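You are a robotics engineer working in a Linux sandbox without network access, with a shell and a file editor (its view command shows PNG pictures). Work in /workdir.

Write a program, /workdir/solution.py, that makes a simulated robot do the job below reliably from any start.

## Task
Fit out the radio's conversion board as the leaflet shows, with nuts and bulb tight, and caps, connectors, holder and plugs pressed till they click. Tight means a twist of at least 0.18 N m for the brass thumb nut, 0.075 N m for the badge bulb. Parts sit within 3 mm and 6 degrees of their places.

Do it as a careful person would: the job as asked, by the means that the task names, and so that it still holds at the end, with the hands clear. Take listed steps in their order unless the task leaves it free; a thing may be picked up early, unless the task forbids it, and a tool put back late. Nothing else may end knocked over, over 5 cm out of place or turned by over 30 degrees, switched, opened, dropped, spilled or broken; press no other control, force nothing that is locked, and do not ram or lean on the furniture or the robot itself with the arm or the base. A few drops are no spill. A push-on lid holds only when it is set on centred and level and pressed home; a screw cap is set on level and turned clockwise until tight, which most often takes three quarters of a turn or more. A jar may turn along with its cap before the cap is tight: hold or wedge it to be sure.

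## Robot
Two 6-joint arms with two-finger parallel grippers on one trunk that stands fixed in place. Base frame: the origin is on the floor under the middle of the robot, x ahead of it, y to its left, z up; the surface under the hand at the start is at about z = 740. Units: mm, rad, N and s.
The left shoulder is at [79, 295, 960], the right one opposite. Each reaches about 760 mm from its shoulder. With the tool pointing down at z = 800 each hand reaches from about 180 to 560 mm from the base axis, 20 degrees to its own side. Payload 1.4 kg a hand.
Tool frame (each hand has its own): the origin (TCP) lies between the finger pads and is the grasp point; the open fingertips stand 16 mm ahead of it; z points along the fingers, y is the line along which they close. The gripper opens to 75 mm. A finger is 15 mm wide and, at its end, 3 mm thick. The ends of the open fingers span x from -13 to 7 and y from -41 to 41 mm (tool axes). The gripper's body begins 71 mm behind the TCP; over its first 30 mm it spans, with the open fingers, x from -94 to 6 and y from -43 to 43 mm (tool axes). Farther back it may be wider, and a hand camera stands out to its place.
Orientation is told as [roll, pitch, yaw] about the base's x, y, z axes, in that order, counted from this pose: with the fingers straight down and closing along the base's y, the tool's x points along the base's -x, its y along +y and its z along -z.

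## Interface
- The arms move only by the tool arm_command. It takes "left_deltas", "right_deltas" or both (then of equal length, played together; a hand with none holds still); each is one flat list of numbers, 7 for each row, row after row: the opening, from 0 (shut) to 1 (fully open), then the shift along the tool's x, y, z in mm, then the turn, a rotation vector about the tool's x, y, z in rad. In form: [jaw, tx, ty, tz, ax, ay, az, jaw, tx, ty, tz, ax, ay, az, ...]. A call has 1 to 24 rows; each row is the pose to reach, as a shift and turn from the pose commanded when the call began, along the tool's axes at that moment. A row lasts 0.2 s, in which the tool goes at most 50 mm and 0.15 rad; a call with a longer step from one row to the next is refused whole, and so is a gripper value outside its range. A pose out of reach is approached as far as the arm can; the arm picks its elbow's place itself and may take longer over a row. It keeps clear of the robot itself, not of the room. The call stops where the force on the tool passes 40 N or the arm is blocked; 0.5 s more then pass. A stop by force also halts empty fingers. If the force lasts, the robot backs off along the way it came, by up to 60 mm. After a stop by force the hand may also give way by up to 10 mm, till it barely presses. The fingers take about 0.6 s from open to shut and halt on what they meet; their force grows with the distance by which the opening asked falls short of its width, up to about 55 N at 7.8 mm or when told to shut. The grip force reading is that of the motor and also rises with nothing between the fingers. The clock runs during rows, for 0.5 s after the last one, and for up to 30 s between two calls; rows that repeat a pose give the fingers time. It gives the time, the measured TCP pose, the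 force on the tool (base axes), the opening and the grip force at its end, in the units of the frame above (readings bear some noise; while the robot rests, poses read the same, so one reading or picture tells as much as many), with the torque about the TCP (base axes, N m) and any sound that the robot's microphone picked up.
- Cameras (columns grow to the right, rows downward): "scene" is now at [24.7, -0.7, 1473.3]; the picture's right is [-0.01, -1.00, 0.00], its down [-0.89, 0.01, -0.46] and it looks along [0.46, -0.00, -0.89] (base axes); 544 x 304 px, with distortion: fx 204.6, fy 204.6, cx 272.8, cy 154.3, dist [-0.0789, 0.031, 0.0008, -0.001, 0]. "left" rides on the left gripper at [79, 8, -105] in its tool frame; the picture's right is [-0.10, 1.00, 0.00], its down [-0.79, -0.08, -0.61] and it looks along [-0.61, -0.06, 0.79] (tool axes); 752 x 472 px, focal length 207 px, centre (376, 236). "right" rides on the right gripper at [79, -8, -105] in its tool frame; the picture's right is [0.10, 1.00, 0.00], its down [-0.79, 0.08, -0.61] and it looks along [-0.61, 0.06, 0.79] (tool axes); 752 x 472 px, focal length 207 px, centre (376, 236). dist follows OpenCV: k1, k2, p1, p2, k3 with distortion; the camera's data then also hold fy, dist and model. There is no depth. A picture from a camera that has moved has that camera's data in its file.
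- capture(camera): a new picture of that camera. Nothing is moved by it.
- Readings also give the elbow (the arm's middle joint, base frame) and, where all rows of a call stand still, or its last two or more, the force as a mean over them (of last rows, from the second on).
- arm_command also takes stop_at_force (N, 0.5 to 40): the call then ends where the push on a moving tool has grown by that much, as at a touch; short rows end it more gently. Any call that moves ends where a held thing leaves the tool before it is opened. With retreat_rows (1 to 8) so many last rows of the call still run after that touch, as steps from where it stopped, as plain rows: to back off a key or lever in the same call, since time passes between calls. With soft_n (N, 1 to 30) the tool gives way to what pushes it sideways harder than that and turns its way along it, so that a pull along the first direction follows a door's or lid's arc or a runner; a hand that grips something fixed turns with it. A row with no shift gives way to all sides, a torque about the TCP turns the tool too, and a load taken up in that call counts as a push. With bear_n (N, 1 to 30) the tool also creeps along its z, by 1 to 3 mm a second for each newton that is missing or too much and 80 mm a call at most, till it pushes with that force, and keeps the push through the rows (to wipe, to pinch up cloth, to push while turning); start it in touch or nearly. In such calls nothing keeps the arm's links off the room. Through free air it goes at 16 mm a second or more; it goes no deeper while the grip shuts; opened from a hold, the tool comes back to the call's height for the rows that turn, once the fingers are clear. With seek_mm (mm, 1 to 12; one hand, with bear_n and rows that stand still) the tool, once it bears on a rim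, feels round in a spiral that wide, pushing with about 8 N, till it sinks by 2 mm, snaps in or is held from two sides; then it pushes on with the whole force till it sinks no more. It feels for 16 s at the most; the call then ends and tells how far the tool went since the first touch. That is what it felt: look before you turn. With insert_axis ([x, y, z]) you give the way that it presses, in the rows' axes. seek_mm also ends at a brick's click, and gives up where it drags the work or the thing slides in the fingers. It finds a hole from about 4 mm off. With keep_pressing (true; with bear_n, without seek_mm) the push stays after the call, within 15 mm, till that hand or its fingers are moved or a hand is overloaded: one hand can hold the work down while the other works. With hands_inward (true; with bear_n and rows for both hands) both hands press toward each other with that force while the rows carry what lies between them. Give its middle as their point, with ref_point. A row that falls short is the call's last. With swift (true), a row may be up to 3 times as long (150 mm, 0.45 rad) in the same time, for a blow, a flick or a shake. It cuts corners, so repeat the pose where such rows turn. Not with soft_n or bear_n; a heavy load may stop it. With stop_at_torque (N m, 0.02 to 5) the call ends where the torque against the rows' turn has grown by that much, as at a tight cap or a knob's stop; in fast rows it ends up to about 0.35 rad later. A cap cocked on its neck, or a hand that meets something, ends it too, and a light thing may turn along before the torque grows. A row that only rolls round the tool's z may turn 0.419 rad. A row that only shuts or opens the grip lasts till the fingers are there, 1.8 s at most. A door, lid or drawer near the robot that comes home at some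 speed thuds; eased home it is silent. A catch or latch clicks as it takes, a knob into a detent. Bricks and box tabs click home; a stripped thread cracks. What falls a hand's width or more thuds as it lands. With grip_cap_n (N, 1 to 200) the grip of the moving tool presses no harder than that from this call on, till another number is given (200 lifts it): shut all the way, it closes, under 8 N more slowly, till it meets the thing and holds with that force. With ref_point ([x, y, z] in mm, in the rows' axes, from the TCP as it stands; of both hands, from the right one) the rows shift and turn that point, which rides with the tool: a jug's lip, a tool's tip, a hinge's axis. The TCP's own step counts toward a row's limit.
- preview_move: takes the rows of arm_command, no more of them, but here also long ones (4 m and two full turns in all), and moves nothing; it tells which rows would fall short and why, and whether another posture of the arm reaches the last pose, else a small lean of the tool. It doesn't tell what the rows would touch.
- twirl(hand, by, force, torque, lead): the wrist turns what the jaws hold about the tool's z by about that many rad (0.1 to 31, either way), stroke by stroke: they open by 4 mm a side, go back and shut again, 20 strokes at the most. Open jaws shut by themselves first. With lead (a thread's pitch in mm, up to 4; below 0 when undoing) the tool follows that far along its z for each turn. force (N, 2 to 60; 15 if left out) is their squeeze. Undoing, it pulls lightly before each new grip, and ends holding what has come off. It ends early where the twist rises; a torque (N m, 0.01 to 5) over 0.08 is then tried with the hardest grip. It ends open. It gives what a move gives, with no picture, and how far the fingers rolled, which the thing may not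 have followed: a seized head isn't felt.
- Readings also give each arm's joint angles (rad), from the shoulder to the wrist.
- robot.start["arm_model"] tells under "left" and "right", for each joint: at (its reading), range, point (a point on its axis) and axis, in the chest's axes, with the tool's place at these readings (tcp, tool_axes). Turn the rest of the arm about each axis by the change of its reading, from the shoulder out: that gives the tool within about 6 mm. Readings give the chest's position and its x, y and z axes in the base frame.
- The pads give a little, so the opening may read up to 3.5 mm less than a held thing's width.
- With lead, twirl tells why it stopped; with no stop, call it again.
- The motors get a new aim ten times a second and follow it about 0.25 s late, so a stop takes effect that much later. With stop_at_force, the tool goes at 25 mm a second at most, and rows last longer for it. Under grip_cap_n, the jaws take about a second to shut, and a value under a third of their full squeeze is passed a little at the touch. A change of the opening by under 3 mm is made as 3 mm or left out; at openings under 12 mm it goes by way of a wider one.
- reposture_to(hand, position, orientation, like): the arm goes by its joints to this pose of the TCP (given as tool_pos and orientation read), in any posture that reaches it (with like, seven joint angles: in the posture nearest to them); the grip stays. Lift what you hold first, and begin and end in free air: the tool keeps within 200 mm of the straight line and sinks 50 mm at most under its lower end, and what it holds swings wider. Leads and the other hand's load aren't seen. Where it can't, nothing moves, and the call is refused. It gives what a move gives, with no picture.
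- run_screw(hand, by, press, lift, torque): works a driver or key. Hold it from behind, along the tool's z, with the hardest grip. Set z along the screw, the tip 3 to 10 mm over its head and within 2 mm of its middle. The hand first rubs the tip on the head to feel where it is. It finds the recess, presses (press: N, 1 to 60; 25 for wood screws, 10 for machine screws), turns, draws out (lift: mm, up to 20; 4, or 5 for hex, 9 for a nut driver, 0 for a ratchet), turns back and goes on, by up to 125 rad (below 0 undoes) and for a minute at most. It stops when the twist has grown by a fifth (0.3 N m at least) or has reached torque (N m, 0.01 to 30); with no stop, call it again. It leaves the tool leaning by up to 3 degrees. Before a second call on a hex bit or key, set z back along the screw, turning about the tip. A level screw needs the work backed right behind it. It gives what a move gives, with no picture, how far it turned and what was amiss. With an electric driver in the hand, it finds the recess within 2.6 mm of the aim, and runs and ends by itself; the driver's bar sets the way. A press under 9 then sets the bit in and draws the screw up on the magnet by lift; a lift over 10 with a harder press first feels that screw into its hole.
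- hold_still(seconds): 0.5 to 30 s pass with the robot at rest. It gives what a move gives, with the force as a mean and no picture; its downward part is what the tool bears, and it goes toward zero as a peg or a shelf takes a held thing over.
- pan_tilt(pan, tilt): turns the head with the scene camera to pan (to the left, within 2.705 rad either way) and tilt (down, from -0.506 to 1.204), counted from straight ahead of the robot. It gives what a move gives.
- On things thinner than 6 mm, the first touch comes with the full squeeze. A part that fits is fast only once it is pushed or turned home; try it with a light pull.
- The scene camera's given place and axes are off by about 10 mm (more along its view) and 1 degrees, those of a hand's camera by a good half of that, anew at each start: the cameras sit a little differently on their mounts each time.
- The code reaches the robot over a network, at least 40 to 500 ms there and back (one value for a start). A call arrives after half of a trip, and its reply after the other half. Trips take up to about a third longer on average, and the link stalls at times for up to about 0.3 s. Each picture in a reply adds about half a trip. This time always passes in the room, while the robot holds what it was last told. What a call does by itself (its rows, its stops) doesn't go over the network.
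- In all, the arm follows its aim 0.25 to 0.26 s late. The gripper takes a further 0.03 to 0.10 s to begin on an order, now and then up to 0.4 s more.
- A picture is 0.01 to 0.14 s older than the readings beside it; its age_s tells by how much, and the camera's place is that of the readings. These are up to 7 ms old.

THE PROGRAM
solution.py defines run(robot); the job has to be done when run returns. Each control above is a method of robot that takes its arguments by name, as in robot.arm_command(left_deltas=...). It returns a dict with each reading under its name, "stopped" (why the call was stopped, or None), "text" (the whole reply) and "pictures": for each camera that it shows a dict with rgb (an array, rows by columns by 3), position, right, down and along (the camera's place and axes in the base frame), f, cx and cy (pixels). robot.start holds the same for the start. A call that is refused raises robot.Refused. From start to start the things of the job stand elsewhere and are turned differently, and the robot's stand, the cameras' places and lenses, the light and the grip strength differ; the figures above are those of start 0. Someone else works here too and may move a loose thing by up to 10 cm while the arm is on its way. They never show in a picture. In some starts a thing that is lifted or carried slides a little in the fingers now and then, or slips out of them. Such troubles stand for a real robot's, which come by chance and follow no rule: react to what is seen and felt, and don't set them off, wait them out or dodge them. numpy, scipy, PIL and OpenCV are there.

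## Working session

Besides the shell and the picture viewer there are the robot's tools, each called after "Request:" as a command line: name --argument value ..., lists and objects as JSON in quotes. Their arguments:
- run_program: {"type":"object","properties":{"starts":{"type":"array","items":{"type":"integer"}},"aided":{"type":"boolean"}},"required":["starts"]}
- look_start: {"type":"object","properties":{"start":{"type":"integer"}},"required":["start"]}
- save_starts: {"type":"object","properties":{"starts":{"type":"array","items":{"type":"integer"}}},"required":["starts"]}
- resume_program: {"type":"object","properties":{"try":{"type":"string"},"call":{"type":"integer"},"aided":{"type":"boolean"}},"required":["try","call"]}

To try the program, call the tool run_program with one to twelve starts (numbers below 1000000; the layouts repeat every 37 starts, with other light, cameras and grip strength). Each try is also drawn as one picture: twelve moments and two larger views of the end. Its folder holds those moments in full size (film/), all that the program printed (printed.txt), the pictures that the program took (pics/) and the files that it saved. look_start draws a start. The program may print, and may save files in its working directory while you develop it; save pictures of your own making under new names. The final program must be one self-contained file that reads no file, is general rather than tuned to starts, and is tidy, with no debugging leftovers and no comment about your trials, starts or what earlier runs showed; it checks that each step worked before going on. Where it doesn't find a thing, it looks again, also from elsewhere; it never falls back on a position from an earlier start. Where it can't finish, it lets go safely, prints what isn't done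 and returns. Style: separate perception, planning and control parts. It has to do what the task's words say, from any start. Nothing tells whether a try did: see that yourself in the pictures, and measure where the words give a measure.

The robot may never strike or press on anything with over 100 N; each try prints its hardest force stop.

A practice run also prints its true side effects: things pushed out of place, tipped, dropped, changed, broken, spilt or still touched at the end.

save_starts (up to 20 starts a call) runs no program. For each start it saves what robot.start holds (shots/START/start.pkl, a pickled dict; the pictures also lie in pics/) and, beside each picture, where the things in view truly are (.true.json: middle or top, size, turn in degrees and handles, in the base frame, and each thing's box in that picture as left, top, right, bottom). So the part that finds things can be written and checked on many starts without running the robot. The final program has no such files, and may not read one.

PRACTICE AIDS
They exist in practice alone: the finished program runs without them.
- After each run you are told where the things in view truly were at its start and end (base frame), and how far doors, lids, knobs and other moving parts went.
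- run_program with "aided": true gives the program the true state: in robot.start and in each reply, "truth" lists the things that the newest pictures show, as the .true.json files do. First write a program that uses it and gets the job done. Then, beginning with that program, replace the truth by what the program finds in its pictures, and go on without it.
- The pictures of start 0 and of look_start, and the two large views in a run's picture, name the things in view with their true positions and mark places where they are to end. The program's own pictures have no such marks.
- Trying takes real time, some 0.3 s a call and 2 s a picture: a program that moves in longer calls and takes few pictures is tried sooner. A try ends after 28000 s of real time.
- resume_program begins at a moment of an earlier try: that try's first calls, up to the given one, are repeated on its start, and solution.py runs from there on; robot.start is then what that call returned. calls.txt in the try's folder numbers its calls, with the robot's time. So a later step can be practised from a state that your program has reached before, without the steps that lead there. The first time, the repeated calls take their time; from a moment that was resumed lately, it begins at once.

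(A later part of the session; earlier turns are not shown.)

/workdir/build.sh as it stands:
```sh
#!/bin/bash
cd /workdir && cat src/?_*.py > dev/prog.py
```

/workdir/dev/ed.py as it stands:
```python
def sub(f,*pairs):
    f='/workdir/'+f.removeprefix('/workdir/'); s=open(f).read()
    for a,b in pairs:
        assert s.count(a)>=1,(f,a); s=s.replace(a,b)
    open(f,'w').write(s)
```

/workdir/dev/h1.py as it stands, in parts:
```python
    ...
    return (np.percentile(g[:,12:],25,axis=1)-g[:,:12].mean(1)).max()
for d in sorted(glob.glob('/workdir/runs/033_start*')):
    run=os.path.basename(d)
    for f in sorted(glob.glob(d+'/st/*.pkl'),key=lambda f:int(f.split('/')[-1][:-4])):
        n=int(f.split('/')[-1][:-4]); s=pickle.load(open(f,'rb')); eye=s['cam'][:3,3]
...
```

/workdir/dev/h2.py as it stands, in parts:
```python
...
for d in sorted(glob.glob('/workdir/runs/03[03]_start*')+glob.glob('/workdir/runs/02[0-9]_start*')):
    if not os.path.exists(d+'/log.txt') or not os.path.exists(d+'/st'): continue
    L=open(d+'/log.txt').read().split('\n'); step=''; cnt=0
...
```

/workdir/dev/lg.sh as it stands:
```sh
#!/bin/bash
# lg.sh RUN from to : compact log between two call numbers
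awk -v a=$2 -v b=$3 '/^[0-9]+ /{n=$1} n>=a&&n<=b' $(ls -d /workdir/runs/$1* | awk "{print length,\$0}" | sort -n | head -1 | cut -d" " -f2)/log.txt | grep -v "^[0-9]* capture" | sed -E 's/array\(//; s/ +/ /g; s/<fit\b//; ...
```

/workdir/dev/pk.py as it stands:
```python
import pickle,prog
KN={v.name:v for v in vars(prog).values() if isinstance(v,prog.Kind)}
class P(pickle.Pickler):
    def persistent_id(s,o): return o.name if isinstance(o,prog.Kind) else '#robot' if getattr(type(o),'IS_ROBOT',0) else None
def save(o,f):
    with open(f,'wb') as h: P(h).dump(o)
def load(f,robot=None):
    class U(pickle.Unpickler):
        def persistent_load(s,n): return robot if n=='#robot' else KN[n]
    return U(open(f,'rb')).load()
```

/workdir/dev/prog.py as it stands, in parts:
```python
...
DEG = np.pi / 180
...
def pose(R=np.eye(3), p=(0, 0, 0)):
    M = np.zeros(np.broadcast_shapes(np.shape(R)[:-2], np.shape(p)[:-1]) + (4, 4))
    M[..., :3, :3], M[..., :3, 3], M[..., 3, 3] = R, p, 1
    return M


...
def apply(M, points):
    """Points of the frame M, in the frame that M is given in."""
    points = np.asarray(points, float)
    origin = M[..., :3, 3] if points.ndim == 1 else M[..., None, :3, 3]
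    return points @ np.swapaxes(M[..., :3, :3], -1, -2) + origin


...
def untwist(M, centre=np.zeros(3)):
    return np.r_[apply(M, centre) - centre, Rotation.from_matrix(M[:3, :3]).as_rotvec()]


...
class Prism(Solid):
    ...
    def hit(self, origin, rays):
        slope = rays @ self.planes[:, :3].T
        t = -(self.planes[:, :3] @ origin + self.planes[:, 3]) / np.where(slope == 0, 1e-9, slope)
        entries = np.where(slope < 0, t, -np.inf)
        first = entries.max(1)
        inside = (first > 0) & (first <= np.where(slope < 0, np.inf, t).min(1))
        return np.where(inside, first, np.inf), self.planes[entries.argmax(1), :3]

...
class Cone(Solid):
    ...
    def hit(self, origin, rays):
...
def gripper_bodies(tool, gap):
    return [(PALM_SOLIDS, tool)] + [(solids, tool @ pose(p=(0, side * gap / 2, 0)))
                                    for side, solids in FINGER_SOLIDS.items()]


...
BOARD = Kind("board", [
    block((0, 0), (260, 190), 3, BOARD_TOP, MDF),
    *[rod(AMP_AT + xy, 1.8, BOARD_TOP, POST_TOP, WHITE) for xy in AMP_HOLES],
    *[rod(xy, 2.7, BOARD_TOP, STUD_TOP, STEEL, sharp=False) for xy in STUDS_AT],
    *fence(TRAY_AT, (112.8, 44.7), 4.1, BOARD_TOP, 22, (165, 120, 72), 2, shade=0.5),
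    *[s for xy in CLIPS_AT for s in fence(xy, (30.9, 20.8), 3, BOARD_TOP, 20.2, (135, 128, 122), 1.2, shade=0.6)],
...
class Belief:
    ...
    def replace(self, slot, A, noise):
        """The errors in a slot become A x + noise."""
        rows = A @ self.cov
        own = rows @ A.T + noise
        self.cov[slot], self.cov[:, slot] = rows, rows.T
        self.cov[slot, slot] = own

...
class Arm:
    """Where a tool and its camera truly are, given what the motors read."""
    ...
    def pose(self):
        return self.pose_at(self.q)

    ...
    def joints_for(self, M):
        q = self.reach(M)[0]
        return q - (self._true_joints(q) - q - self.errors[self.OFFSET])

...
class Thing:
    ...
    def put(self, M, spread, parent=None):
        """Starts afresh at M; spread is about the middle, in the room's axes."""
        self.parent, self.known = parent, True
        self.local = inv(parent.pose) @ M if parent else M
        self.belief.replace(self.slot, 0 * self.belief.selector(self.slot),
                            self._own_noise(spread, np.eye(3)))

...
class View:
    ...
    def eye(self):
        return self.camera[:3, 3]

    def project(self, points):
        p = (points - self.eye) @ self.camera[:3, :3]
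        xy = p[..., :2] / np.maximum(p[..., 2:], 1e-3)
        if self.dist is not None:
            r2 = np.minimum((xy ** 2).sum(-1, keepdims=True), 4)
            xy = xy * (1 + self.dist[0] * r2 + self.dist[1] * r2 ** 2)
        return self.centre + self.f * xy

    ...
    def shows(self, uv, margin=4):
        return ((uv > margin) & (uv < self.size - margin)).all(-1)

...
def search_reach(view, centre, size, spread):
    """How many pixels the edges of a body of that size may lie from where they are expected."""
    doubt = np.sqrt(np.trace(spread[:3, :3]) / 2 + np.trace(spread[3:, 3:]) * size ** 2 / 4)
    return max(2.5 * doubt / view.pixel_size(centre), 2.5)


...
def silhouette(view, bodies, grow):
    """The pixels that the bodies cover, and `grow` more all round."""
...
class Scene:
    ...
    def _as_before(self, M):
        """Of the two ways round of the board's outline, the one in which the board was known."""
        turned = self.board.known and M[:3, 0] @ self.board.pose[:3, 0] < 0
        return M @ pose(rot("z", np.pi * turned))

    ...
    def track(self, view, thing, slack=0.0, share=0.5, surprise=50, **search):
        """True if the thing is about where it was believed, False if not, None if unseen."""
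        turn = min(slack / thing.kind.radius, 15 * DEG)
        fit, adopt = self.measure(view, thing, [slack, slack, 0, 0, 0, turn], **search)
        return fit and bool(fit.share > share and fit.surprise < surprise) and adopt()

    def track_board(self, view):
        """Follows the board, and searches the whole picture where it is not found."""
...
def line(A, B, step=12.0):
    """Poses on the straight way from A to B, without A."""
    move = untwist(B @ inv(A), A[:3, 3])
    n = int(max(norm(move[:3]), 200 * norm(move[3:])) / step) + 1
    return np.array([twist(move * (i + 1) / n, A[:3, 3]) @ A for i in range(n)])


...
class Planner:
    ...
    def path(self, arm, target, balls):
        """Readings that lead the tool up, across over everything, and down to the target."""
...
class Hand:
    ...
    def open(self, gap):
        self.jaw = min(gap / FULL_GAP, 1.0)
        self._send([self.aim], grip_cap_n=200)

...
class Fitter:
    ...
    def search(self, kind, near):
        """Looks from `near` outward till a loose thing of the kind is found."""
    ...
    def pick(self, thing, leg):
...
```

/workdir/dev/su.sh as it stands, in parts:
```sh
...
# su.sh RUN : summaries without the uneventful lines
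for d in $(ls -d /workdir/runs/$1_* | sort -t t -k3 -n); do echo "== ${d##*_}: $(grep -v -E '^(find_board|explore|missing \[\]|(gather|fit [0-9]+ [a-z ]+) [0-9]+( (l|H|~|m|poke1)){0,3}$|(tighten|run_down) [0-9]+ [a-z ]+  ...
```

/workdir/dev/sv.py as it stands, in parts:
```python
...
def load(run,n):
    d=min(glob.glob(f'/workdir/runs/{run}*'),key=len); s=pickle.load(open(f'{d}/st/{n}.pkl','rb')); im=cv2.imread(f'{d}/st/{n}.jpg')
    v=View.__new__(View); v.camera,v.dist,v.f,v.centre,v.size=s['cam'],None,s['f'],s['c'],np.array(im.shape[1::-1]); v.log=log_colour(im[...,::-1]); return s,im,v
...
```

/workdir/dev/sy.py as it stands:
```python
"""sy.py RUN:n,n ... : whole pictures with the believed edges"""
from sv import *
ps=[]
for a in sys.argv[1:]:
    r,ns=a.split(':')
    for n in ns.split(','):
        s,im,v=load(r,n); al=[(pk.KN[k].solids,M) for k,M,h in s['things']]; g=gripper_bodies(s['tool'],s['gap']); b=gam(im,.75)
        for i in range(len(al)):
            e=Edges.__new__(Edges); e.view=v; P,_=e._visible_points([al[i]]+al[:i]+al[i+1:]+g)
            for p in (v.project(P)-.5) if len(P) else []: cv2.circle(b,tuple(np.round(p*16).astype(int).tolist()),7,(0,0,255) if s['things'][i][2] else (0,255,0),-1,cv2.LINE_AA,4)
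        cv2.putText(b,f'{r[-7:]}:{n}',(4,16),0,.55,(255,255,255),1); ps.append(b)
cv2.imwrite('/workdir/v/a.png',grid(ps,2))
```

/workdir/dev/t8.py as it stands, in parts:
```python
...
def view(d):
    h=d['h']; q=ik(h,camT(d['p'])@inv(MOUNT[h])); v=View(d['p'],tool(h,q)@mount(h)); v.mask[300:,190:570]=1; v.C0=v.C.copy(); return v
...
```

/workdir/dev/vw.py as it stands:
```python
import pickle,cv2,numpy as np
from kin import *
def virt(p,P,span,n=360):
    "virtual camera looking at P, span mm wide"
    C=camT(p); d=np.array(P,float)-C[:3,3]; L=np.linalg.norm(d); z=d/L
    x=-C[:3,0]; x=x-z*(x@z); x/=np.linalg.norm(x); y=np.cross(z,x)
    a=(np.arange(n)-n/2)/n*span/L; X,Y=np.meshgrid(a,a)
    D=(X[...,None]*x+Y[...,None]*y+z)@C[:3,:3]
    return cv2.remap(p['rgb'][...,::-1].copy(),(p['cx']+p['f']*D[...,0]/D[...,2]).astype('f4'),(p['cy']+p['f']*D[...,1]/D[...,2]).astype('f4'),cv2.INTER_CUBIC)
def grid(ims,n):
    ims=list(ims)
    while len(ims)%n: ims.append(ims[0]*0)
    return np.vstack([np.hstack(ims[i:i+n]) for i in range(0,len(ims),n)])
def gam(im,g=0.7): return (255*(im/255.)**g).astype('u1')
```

View /workdir/v/a.png

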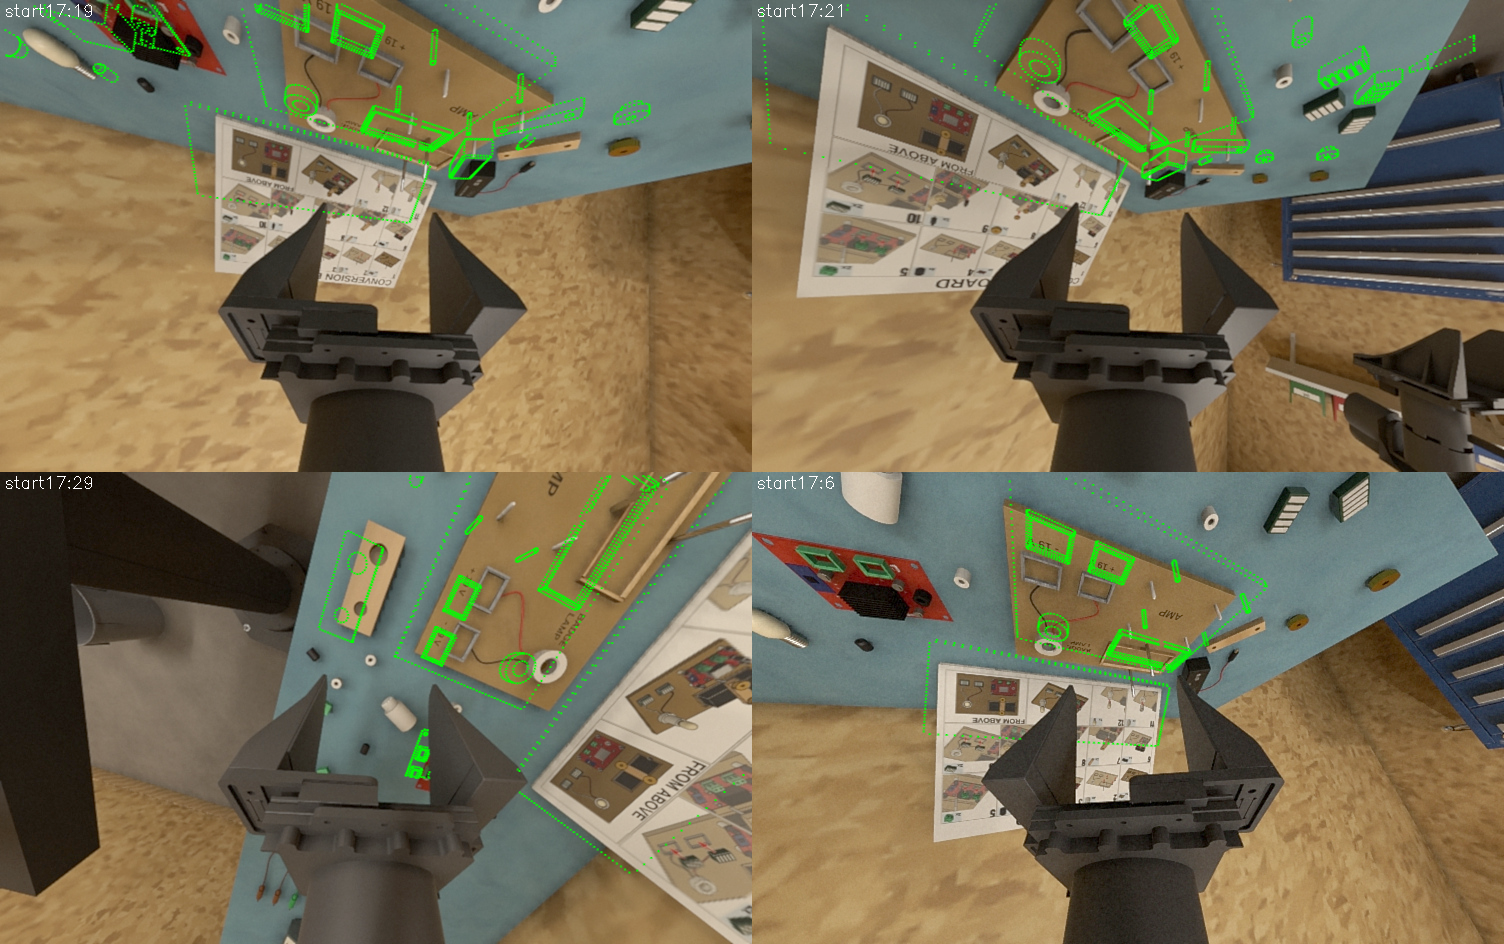

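```bash
cd /workdir/dev && cat > lo.py <<'E'
"""lock-on test: perturbed cameras on exploration pictures"""
from sv import *
import os,copy,time
np.set_printoptions(precision=2,suppress=True,linewidth=200)
class R: IS_ROBOT=1
cases=[]
for d in sorted(glob.glob('/workdir/runs/033_start*')):
    L=open(d+'/log.txt').read().split('\n'); ns=[int(l.split()[0]) for l in L if 'capture' in l and 'observe<explore' in l]
    last=None; pick=[]
    for n in ns:
        s=pickle.load(open(f'{d}/st/{n}.pkl','rb'))
        if s['arm']!=last: last=s['arm']; k=0
        if k==1 and not (d.endswith('17') and last=='right'): pick.append(n)
        k+=1
    cases+=[(os.path.basename(d),n) for n in pick]
rng=np.random.default_rng(int(sys.argv[1])); scale=float(sys.argv[2]); res=[]; t0=time.process_time()
for run,n in cases:
    s,im,v=load(run,n); B=[M for k,M,h in s['things'] if k=='board'][0]; row=''
    for rep in range(3):
        job=pk.load(f'/workdir/runs/{run}/ck4.pkl',R()); sc=job.scene; arm=sc.arms[s['arm']]; arm.gap=75
        shift=B@inv(sc.board.pose); sc.leaflet.local=shift@sc.leaflet.local
        sc.board.put(B,[4,4,.05,1e-4,1e-4,.7*DEG])
        arm.errors[12:18]=untwist(inv(arm.told_mount)@inv(s['tool'])@s['cam']); sl=slice(arm.slot.start+12,arm.slot.start+18); sc.belief.cov[sl,sl]*=.05
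        arm.q=arm.joints_for(s['tool']); arm.errors[:12]+=scale*rng.normal(size=12)*Arm.SPREAD[:12]
        v.arm=arm; v.camera=arm.pose@arm.mount
        pts=apply(B,BOARD.solids[0].corners); w=copy.copy(v); w.camera=s['cam']; ref=w.project(pts); ok=w.shows(ref,-30)
        e0=norm(v.project(pts)-ref,axis=1)[ok].mean()
        f=sc.track_board(v); e1=norm(v.project(apply(sc.board.pose,BOARD.solids[0].corners))-ref,axis=1)[ok].mean()
        res.append((e0,bool(f),e1)); row+=f' {e0:.0f}:{"ok" if f and e1<9 else "WRONG" if f else "--"}'
    print(run[4:],n,row,end=' | ')
r=np.array(res); print('\nfound',r[:,1].mean(),'wrong',(r[:,1]*(r[:,2]>9)).sum(),'cpu',(time.process_time()-t0)/len(r))
E
python lo.py 0 1.5
```

```text
start0 8  5:ok 40:-- 31:-- | start0 22  43:-- 41:-- 14:ok | start1 8  28:-- 41:-- 63:-- | start1 22  32:ok 38:-- 47:-- | start10 9  38:-- 81:-- 18:ok | start10 23  20:-- 56:ok 68:-- | start11 8  54:ok 54:-- 21:ok | start11 21  42:ok 30:ok 25:ok | start12 8  40:-- 106:-- 26:ok | start12 21  6:ok 45:-- 33:ok | start13 9  19:-- 14:ok 35:-- | start13 23  46:WRONG 28:-- 54:-- | start17 8  42:ok 10:ok 22:ok | start3 9  51:-- 30:WRONG 40:-- | start3 23  19:ok 35:ok 28:-- | start5 8  23:ok 17:ok 26:ok | start5 22  29:ok 33:ok 39:ok | start8 9  48:-- 47:-- 56:ok | start8 23  29:WRONG 20:-- 19:WRONG | 
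found 0.5263157894736842 wrong 4.0 cpu 1.4274573799298245
```

```bash
cd /workdir && cp -r src src_033 && cat dev/ed.py && cat > /tmp/e1.py <<'E'
import sys; sys.path.insert(0,'/workdir/dev')
from ed import sub
sub('d_vision',
('''def find_board(view):
    """The board by its brown face on the mat, turned so that the white seat is in its place."""
    def brown(r, g, b):
        return 1.0 * ((r - g > 0.12) & (r - g < 0.5) & (g - b > 0.25)) - (g - r > 0.08)

    def face''','''def brown(r, g, b):
    """1 for the colour of the board, -1 for that of the mat."""
    return 1.0 * ((r - g > 0.12) & (r - g < 0.5) & (g - b > 0.25)) - (g - r > 0.08)


def rough_move(view, M, spread):
    """Of the twists within `spread`, the one after which the rim of a board at M runs best
    between brown and mat. Each round draws from the best of the round before."""
    ticks, ones = np.linspace(-0.9, 0.9, 12), np.ones(12)
    rim = np.vstack([np.c_[ticks, ones], np.c_[ticks, -ones], np.c_[ones, ticks], np.c_[-ones, ticks]])
    points = np.array([[np.c_[rim * (BOARD.high[:2] + way * by), np.full(len(rim), 10)] for by in (12, 22, 40)]
                       for way in (-1, 1)]) - BOARD.middle
    evidence = np.pad(brown(*np.moveaxis(view.log, -1, 0)), 1)
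    dice, mean, scatter = np.random.default_rng(0), np.zeros(6), 2.5 * spread
    for draws in (4000, 1000, 1000, 1000, 1000):
        moves = dice.multivariate_normal(mean, scatter, draws)
        moved = pose(Rotation.from_rotvec(moves[:, 3:]).as_matrix() @ M[:3, :3], moves[:, :3] + apply(M, BOARD.middle))
        u, v = np.clip(view.project(apply(moved, points.reshape(-1, 3))) + 1, 0, view.size + 1).astype(int).T
        inner, outer = evidence[v, u].reshape(2, -1, draws)
        score = ((inner > 0) & (outer < 0)).mean(0) - 0.5 * (inner < 0).mean(0)
        best = moves[np.argsort(0.003 * (moves @ inv(spread) * moves).sum(1) - score)[:30]]
        mean, scatter = best[:10].mean(0), np.cov(best.T) + 0.003 * spread
    return mean


def find_board(view):
    """The board by its brown face on the mat, turned so that the white seat is in its place."""
    def face'''))
sub('e_scene',
("axes=np.eye(3), start=None, reach=16)","axes=np.eye(3), reach=16)"),
('''        reach = min(search_reach(view, middle, thing.kind.radius, spread), reach)
        move = np.zeros(6) if start is None else untwist(start @ inv(thing.pose), middle)
''','''        doubt = search_reach(view, middle, thing.kind.radius, spread)
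        move = rough_move(view, thing.pose, spread) if thing is self.board and doubt > 1.5 * reach else np.zeros(6)
        reach = min(doubt, reach)
'''),
('''bool(found or self.track(view, self.board, 2.5, 0.48)
                         or self.track(view, self.board, 40, 0.6, start=self._as_before(find_board(view)[1]))
''','''bool(found or self.track(view, self.board, 2.5, 0.48) or self.track(view, self.board, 40, 0.6)
'''))
E
python /tmp/e1.py && ./build.sh && cd dev && python lo.py 0 1.5
```

```text
def sub(f,*pairs):
    f='/workdir/'+f.removeprefix('/workdir/'); s=open(f).read()
    for a,b in pairs:
        assert s.count(a)>=1,(f,a); s=s.replace(a,b)
    open(f,'w').write(s)Traceback (most recent call last):
  File "/tmp/e1.py", line 3, in <module>
    sub('d_vision',
    ~~~^^^^^^^^^^^^
    ('''def find_board(view):
    ^^^^^^^^^^^^^^^^^^^^^^^^^
    ...<30 lines>...
        """The board by its brown face on the mat, turned so that the white seat is in its place."""
        ^^^^^^^^^^^^^^^^^^^^^^^^^^^^^^^^^^^^^^^^^^^^^^^^^^^^^^^^^^^^^^^^^^^^^^^^^^^^^^^^^^^^^^^^^^^^
        def face'''))
        ^^^^^^^^^^^^^
  File "/workdir/dev/ed.py", line 2, in sub
    f='/workdir/'+f.removeprefix('/workdir/'); s=open(f).read()
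                                                 ~~~~^^^
FileNotFoundError: [Errno 2] No such file or directory: '/workdir/d_vision'
```

```bash
cd /workdir && cat > dev/ed.py <<'E'
import glob
def sub(f,*pairs):
    g=glob.glob(f'/workdir/src/{f}*.py') if '/' not in f else []
    f=g[0] if g else '/workdir/'+f.removeprefix('/workdir/'); s=open(f).read()
    for a,b in pairs:
        assert s.count(a)>=1,(f,a); s=s.replace(a,b)
    open(f,'w').write(s)
E
python /tmp/e1.py && ./build.sh && cd dev && python lo.py 0 1.5
```

```text
start0 8  5:ok 40:ok 31:ok | start0 22  43:ok 41:ok 14:ok | start1 8  28:ok 41:WRONG 63:ok | start1 22  32:-- 38:ok 47:ok | start10 9  38:ok 81:ok 18:ok | start10 23  20:ok 56:ok 68:ok | start11 8  54:ok 54:ok 21:ok | start11 21  42:ok 30:ok 25:ok | start12 8  40:ok 106:ok 26:ok | start12 21  6:ok 45:ok 33:ok | start13 9  19:ok 14:ok 35:ok | start13 23  46:WRONG 28:WRONG 54:WRONG | start17 8  42:ok 10:ok 22:ok | start3 9  51:WRONG 30:WRONG 40:WRONG | start3 23  19:ok 35:ok 28:ok | start5 8  23:ok 17:ok 26:ok | start5 22  29:ok 33:ok 39:ok | start8 9  48:ok 47:ok 56:ok | start8 23  29:WRONG 20:WRONG 19:WRONG | 
found 0.9824561403508771 wrong 10.0 cpu 0.7399097501052632
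```

```bash
cd /workdir && for a in "033_start3 268 277" "033_start3 342 349" "033_start3 438 446" "033_start3 946 953" "033_start8 876 893" "033_start12 783 790" "033_start17 1290 1299"; do echo "== $a"; dev/lg.sh $a 130 | grep -v -E "fit board|CHECK|STEP"; done
```

```text
== 033_start3 268 277
268 375s l travel<pick<fetch 10 [373.8 398.7 792.6] F [0.3 0.1 2.2]  gap 25.6 0.1
 fit cap 42 1.00 3 [-1.3 -1.4 -2.5 0.4 0.1 0.4]
270 376s l glide<pick<fetch 3 [372.7 397.6 777.5] F [0.5 1. 1.7]  gap 25.6 0.0
271 378s l glide<pick<fetch 3 [372.6 397.5 767.9] F [4.4 -1. 14.3]  gap 25.4 0.1
 fit cap 48 1.00 0 [-0.2 -0. -1.9 0.3 0.1 0.1]
273 379s l settle<pick<fetch 4 [372. 398.5 768.1] F [-1.5 -0.7 10.2]  gap 25.6 0.1
274 381s l settle<pick<fetch 4 [371.8 398.2 768.6] F [-2.1 0.4 6.3]  gap 25.6 0.0
275 382s l settle<pick<fetch 3 [371.7 398.2 767.9] F [5. -0.2 12.4]  gap 25.4 0.1
276 383s l settle<pick<fetch 4 [371.5 398.5 768. ] F [-1. -0.5 9.9]  gap 25.5 0.1
 TROUBLE the fingers do not get down round the cap
277 384s l open<recover<do 1 [372.9 398.6 768.1] F [0.3 -0.64 8.73]  gap 32.4 0.1
== 033_start3 342 349
 fit cap 45 0.96 2 [-0.3 0.4 -5.7 0.4 -0.1 0.6]
343 483s r glide<pick<fetch 3 [415. -331.8 764.5] F [-2.9 1.4 1.2]  gap 25.9 0.1
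344 485s r glide<pick<fetch 3 [414.9 -331.7 750.4] F [-0.3 -0.2 1.7]  gap 25.9 0.0
 fit cap 51 0.97 1 [0.2 -0.1 -2.6 0.3 -0.1 1.2]
346 486s r settle<pick<fetch 4 [415.2 -331.7 750.2] F [-1.2 0. 3.5]  gap 25.9 0.1
347 488s r settle<pick<fetch 4 [415.7 -331.4 749.9] F [-3.5 0.5 6.7]  gap 25.9 0.5
348 489s r settle<pick<fetch 4 [415.7 -331.3 749.9] F [-1.7 -1.4 5.1]  gap 25.9 0.0
349 490s r settle<pick<fetch 4 [415.6 -331.1 749.8] F [-3.5 -1.7 7.5]  gap 25.9 0.1
 TROUBLE the fingers do not get down round the cap
== 033_start3 438 446
438 612s l travel<pick<fetch 19 [370.4 394.1 791.9] F [-2.1 1.4 2.4]  gap 26.0 0.0
 fit cap 45 1.00 0 [0. 0.2 -1.8 0.1 0. -0.4]
440 613s l glide<pick<fetch 3 [370.7 398.3 777. ] F [-1.5 -0.5 2.6]  gap 26.0 0.1
441 614s l glide<pick<fetch 3 [371.3 397.6 766.7] F [-1.2 0.3 11.3]  gap 25.9 0.0
 fit cap 48 1.00 0 [-0.3 0.1 -0.3 0.2 0.1 0.3]
443 616s l settle<pick<fetch 4 [371.5 398.7 766.9] F [-1.9 -0.7 9.4]  gap 26.0 0.0
444 617s l settle<pick<fetch 4 [371.4 397.7 767.1] F [-1. 0.3 6.5]  gap 26.0 0.2
445 619s l settle<pick<fetch 3 [371.7 397.8 766.9] F [-2.1 0.3 9.3]  gap 26.0 0.0
446 620s l settle<pick<fetch 4 [371.3 397.6 767.2] F [-1.8 0.4 8. ]  gap 26.0 0.1
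 TROUBLE the fingers do not get down round the cap
== 033_start3 946 953
 fit plug 72 0.77 3 [0.5 1.9 0.1 -0.2 -0.1 -0.2]
947 1495s r glide<pick<fetch 3 [449. -232.8 769.2] F [0.3 -0.5 1.6]  gap 25.4 0.0
948 1496s r glide<pick<fetch 3 [448. -232.1 755.6] F [-4.1 -2.4 6.8]  gap 25.5 0.1
 fit plug 74 0.54 18 [-2.1 -0.9 0.4 -0.1 0.1 -0. ]
950 1498s r settle<pick<fetch 3 [448. -232.3 754.7] F [0.1 -2.9 10.7]  gap 25.4 0.5
951 1499s r settle<pick<fetch 4 [448.1 -231.8 755.2] F [-2.9 -2.9 7.9]  gap 25.5 0.0
952 1500s r settle<pick<fetch 4 [448.2 -231.9 755.7] F [-0.5 -3.3 6.9]  gap 25.4 0.1
953 1502s r settle<pick<fetch 4 [448. -231.9 755.3] F [3.1 -4.1 8.8]  gap 25.4 0.1
 TROUBLE the fingers do not get down round the plug
== 033_start8 876 893
 fit plug 68 0.61 2 [0.8 -0.7 1.7 0.8 0.4 -0. ]
 RESTS [0.49 0.7 1.34 -0.32 0.55 0. ] truth -
 LEG lever connector [478. 219. 747.] left yaw -53 tilt 20 -> yaw -5 tilt 20 final lean -0.00 width 30
877 1462s l travel<pick<fetch 12 [477.4 177.4 834.8] F [7.8 -0.9 -0.7]  gap 44.0 0.7
878 1465s l travel<pick<fetch 12 [493.9 198.2 813.9] F [-3.2 -1.8 23.2]  gap 44.0 1.6
 fit lever connector 293 0.95 8 [0.6 2.7 0.2 0.1 0.2 0.4]
880 1468s l glide<pick<fetch 6 [493.8 197.6 803.2] F [-4.7 -2.6 28.7]  gap 44.2 1.5
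881 1471s l glide<pick<fetch 12 [501.7 184.1 810.8] F [-6.7 7. 22.2]  gap 44.0 0.3 stops so far: 1 the hardest at 40 N stopped in 
 TROUBLE move stopped: stopped in row 12 (left hand): the force on the tool passed its limit at 40 N (the readings are from after 
882 1472s l open<recover<do 1 [503.4 185.9 809.9] F [-4.85 7.23 21.04]  gap 50.8 0.1 stops so far: 1 the hardest at 40 N
883 1473s l glide<recover<do 2 [503.4 186.1 811.1] F [-5.4 5.3 16.7]  gap 51.0 0.7 stops so far: 1 the hardest at 40 N
 LEG lever connector [478. 220. 747.] left yaw 38 tilt 15 -> yaw -92 tilt 15 final lean -0.00 width 20
884 1477s l travel<pick<fetch 16 [485.3 204.7 792. ] F [-3.8 -5.2 23.8]  gap 34.3 1.9 stops so far: 1 the hardest at 40 N
 fit lever connector 192 0.88 8 [-0.4 -1.8 -0.6 0. 0.3 -0.1]
886 1479s l glide<pick<fetch 4 [470.9 232.6 769.8] F [-1.9 -1.6 7.3]  gap 34.1 0.5 stops so far: 1 the hardest at 40 N
887 1480s l glide<pick<fetch 4 [468.4 233. 762.8] F [-5.7 -0.5 28.5]  gap 33.7 0.1 stops so far: 1 the hardest at 40 N
 fit lever connector 210 0.93 4 [1.4 0.3 -1.3 -0.6 -0.4 -0.2]
889 1482s l settle<pick<fetch 4 [468.8 231.7 763.9] F [-4.8 1.7 28.5]  gap 33.7 0.1 stops so far: 1 the hardest at 40 N
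890 1484s l settle<pick<fetch 4 [469.7 231.3 765.6] F [-5.6 0.5 28.4]  gap 33.7 0.1 stops so far: 1 the hardest at 40 N
891 1485s l settle<pick<fetch 4 [470.8 231.9 766.8] F [-5.3 1.2 28.1]  gap 33.7 0.1 stops so far: 1 the hardest at 40 N
892 1486s l settle<pick<fetch 4 [470.7 231.7 767.4] F [-2.7 0.1 26.8]  gap 33.7 0.1 stops so far: 1 the hardest at 40 N
 TROUBLE the fingers do not get down round the lever connector
893 1488s l open<recover<do 1 [469.2 232.9 767.4] F [-3.6 0.89 25.65]  gap 40.3 0.1 stops so far: 1 the hardest at 40 N
== 033_start12 783 790
 fit plug 48 0.91 1 [0.4 0.5 -1.4 0.1 0. 0.8]
784 1277s l glide<pick<fetch 3 [389.5 245.7 769.8] F [-4.2 3. 1.7]  gap 25.5 0.0
785 1278s l glide<pick<fetch 3 [390.1 245.8 755. ] F [-3.9 1.2 3.3]  gap 25.3 0.1
 fit plug 56 0.82 6 [-0.8 -0.2 0.5 -0. -0. 1. ]
787 1280s l settle<pick<fetch 4 [391.1 246.9 755.1] F [-3.5 0.7 5.4]  gap 25.3 0.1
788 1281s l settle<pick<fetch 4 [390.9 246.3 754.9] F [-1.6 1.8 5.2]  gap 25.5 0.3
789 1283s l settle<pick<fetch 4 [390.9 246.2 754.7] F [-2.5 -0.4 5.1]  gap 25.5 0.3
790 1284s l settle<pick<fetch 4 [390.5 245.8 754.6] F [-0.8 -1.1 7.4]  gap 25.5 1.0
 TROUBLE the fingers do not get down round the plug
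== 033_start17 1290 1299
 fit plug 66 0.58 3 [-1.2 -1. 0.3 1.1 -0.3 0. ]
 RESTS [0.36 -1.19 0.44 0.34 0.67 -0. ] truth -
 LEG lever connector [407. 248. 747.] left yaw 18 tilt -5 -> yaw 88 tilt -5 final lean -0.00 width 20
1291 2241s l travel<pick<fetch 17 [444.6 232. 800.7] F [2.8 -2.9 6.3]  gap 34.3 2.4 stops so far: 1
 fit lever connector 209 0.98 3 [0.5 1.2 -1.3 -0.1 0.4 -0.5]
1293 2243s l glide<pick<fetch 4 [436.6 235.1 790.2] F [6.4 -5.3 24.2]  gap 34.6 4.6 stops so far: 1
1294 2246s l glide<pick<fetch 8 [428.5 232.4 779.5] F [-0.9 -4.3 33.7]  gap 34.6 4.5 stops so far: 1
 fit lever connector 203 0.97 61 [-4.9 3.3 -4.5 -0.2 0.9 -0.2]
1296 2248s l settle<pick<fetch 4 [428.1 232.2 779.7] F [-0.1 -5.2 31. ]  gap 34.6 4.1 stops so far: 1
1297 2250s l settle<pick<fetch 4 [428.1 231.9 780. ] F [0.2 -3.8 28.9]  gap 34.6 4.1 stops so far: 1
1298 2251s l settle<pick<fetch 4 [428.3 231.9 781. ] F [2.4 -5.2 26.1]  gap 34.6 3.8 stops so far: 1
1299 2253s l settle<pick<fetch 4 [428.7 231.9 782.4] F [3.5 -4.9 26.1]  gap 34.6 4.2 stops so far: 1
 TROUBLE the fingers do not get down round the lever connector
```

```bash
cd /workdir/dev; python sy.py 033_start8:879,888 033_start17:1292,1295; ls ../runs/033_start8/film ../runs/033_start8 | head -40
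```

```text
../runs/033_start8:
calls.txt
ck1036.pkl
ck104.pkl
ck1117.pkl
ck133.pkl
ck158.pkl
ck204.pkl
ck274.pkl
ck306.pkl
ck31.pkl
ck333.pkl
ck376.pkl
ck4.pkl
ck437.pkl
ck475.pkl
ck481.pkl
ck507.pkl
ck552.pkl
ck58.pkl
ck640.pkl
ck683.pkl
ck783.pkl
ck83.pkl
ck838.pkl
ck852.pkl
ck876.pkl
ck918.pkl
ck943.pkl
ck994.pkl
film
film.png
log.txt
pics
printed.txt
solution.py
st
sum.txt

../runs/033_start8/film:
```

View /workdir/v/a.png

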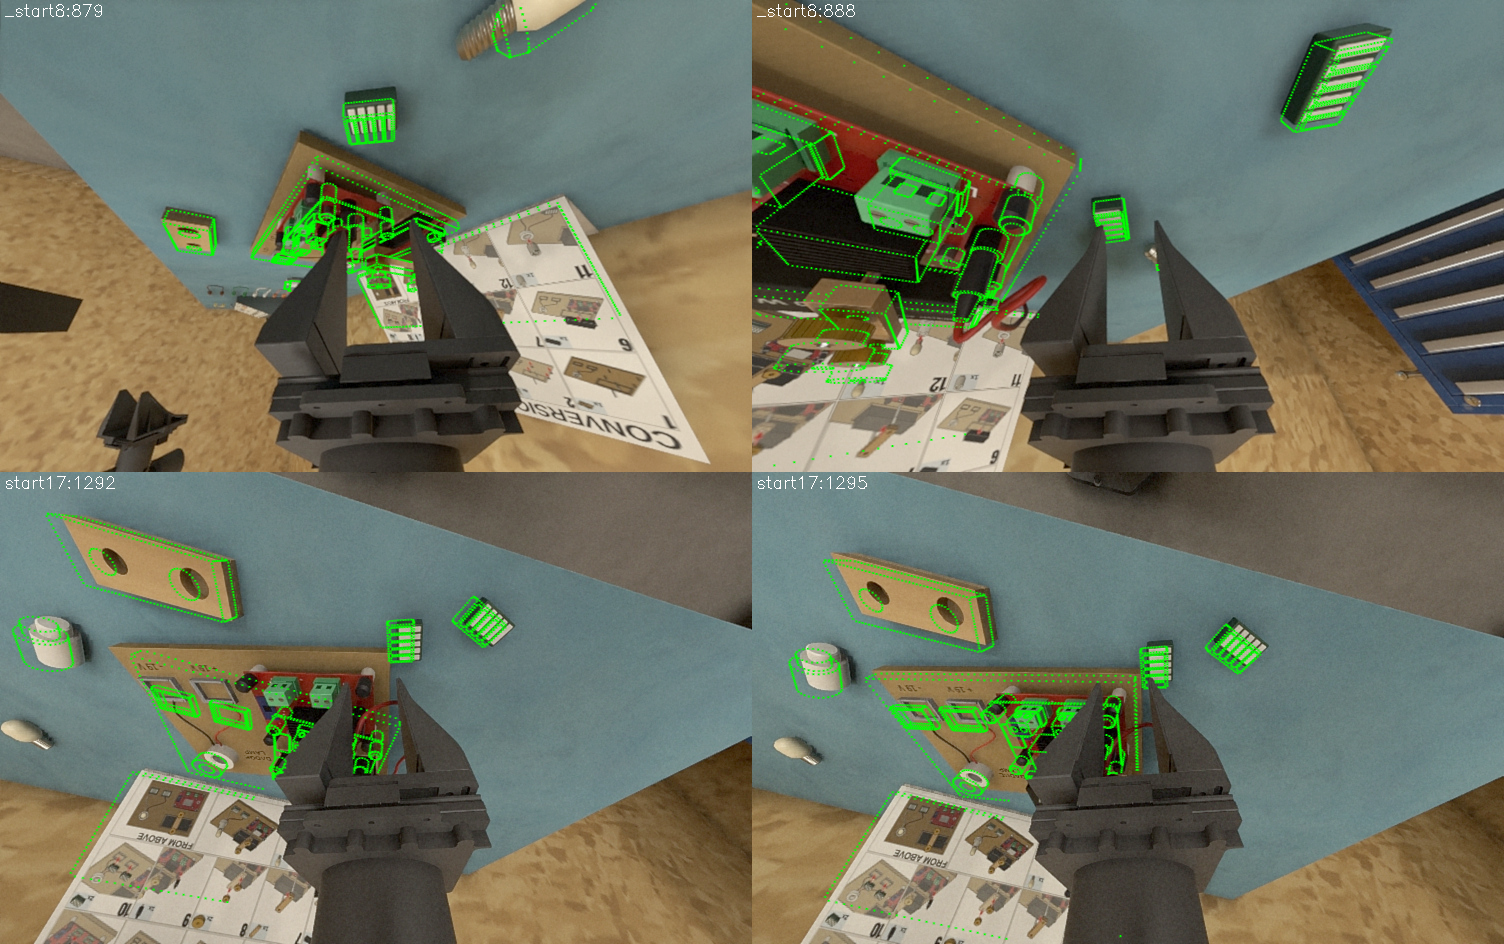

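View /workdir/runs/033_start8/film.png

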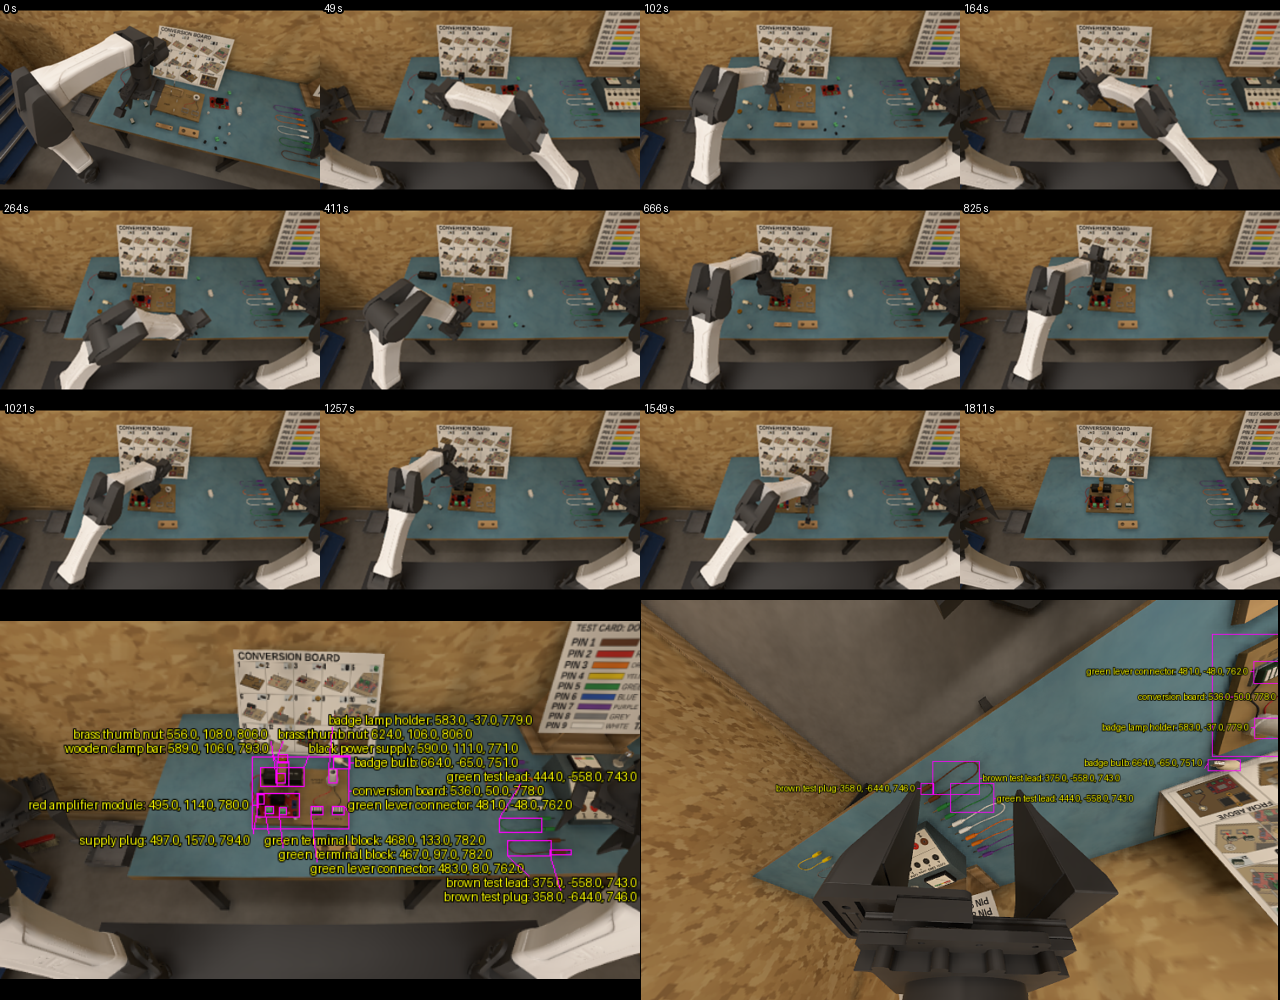

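```bash
cd /workdir/dev; cat > ar.py <<'E'
"""carve the cord after the plug is in"""
from sv import *
import os,re
G=np.mgrid[-260:-70:3,-140:160:3,0:160:3].reshape(3,-1).T.astype(float); ps=[]
for d in sorted(glob.glob('/workdir/runs/033_start*')):
    run=os.path.basename(d); S=open(d+'/sum.txt').read()
    if 'FAILED 15' in S: continue
    n0=int(re.search(r'fit 16 lever connector (\d+)',S)[1]); hit=np.zeros(len(G)); seen=np.zeros(len(G)); k=0
    for n in sorted(int(f.split('/')[-1][:-4]) for f in glob.glob(d+'/st/*.pkl')):
        if n<n0 or k>45: continue
        s,im,v=load(run,n); B=[M for kk,M,h in s['things'] if kk=='board'][0]; P=apply(B,G); uv=v.project(P); ok=v.shows(uv)&((P-v.eye)@v.camera[:3,2]>30)
        if ok.mean()<.2: continue
        k+=1; b,g,r=np.moveaxis(im.astype(float),-1,0); red=cv2.dilate(((r>1.7*g)&(r>50)).astype('u1'),np.ones((5,5),'u1'))
        hid=silhouette(v,gripper_bodies(s['tool'],s['gap'])+[(pk.KN[kk].solids,M) for kk,M,h in s['things'] if kk not in('board','leaflet')],4); hid[300:,230:520]=1
        u,w=uv[ok].astype(int).T; vis=~hid[w,u]; seen[ok]+=vis; hit[ok]+=vis*red[w,u]
    c=G[(seen>=5)&(hit>0.6*seen)]; a=np.full((330,520,3),255,'u1')
    for x,y,z in c: cv2.circle(a,(int(x+270),int(170-y)),1,(0,0,int(min(255,z*2))),-1); cv2.circle(a,(int(x+530),int(170-z)),1,(255,0,0),-1)
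    cv2.rectangle(a,(140,75),(260,265),(0,128,0)); cv2.line(a,(400,155),(519,155),(0,128,0)); cv2.putText(a,f'{run} {k}',(4,16),0,.5,(0,0,0),1); ps.append(a)
    if len(c): print(run,k,c.min(0),c.max(0))
cv2.imwrite('/workdir/v/a.png',grid(ps,3))
E
python ar.py
```

```text
033_start0 40 [-182.  -62.    0.] [-71.  58.  96.]
033_start1 33 [-260. -116.    6.] [-71.  67.  93.]
033_start10 27 [-209.  -71.    0.] [-80.  76.  90.]
033_start11 28 [-179.  -65.   27.] [-89. 154. 102.]
033_start12 46 [-227.  -65.    0.] [-71.  94. 117.]
033_start13 46 [-260.  -74.    0.] [-71. 157. 129.]
033_start17 46 [-164.  -65.    0.] [-71.  82.  84.]
033_start3 40 [-215. -137.    0.] [-92.  85.  96.]
033_start8 45 [-203.  -86.   30.] [-86.  55.  84.]
```

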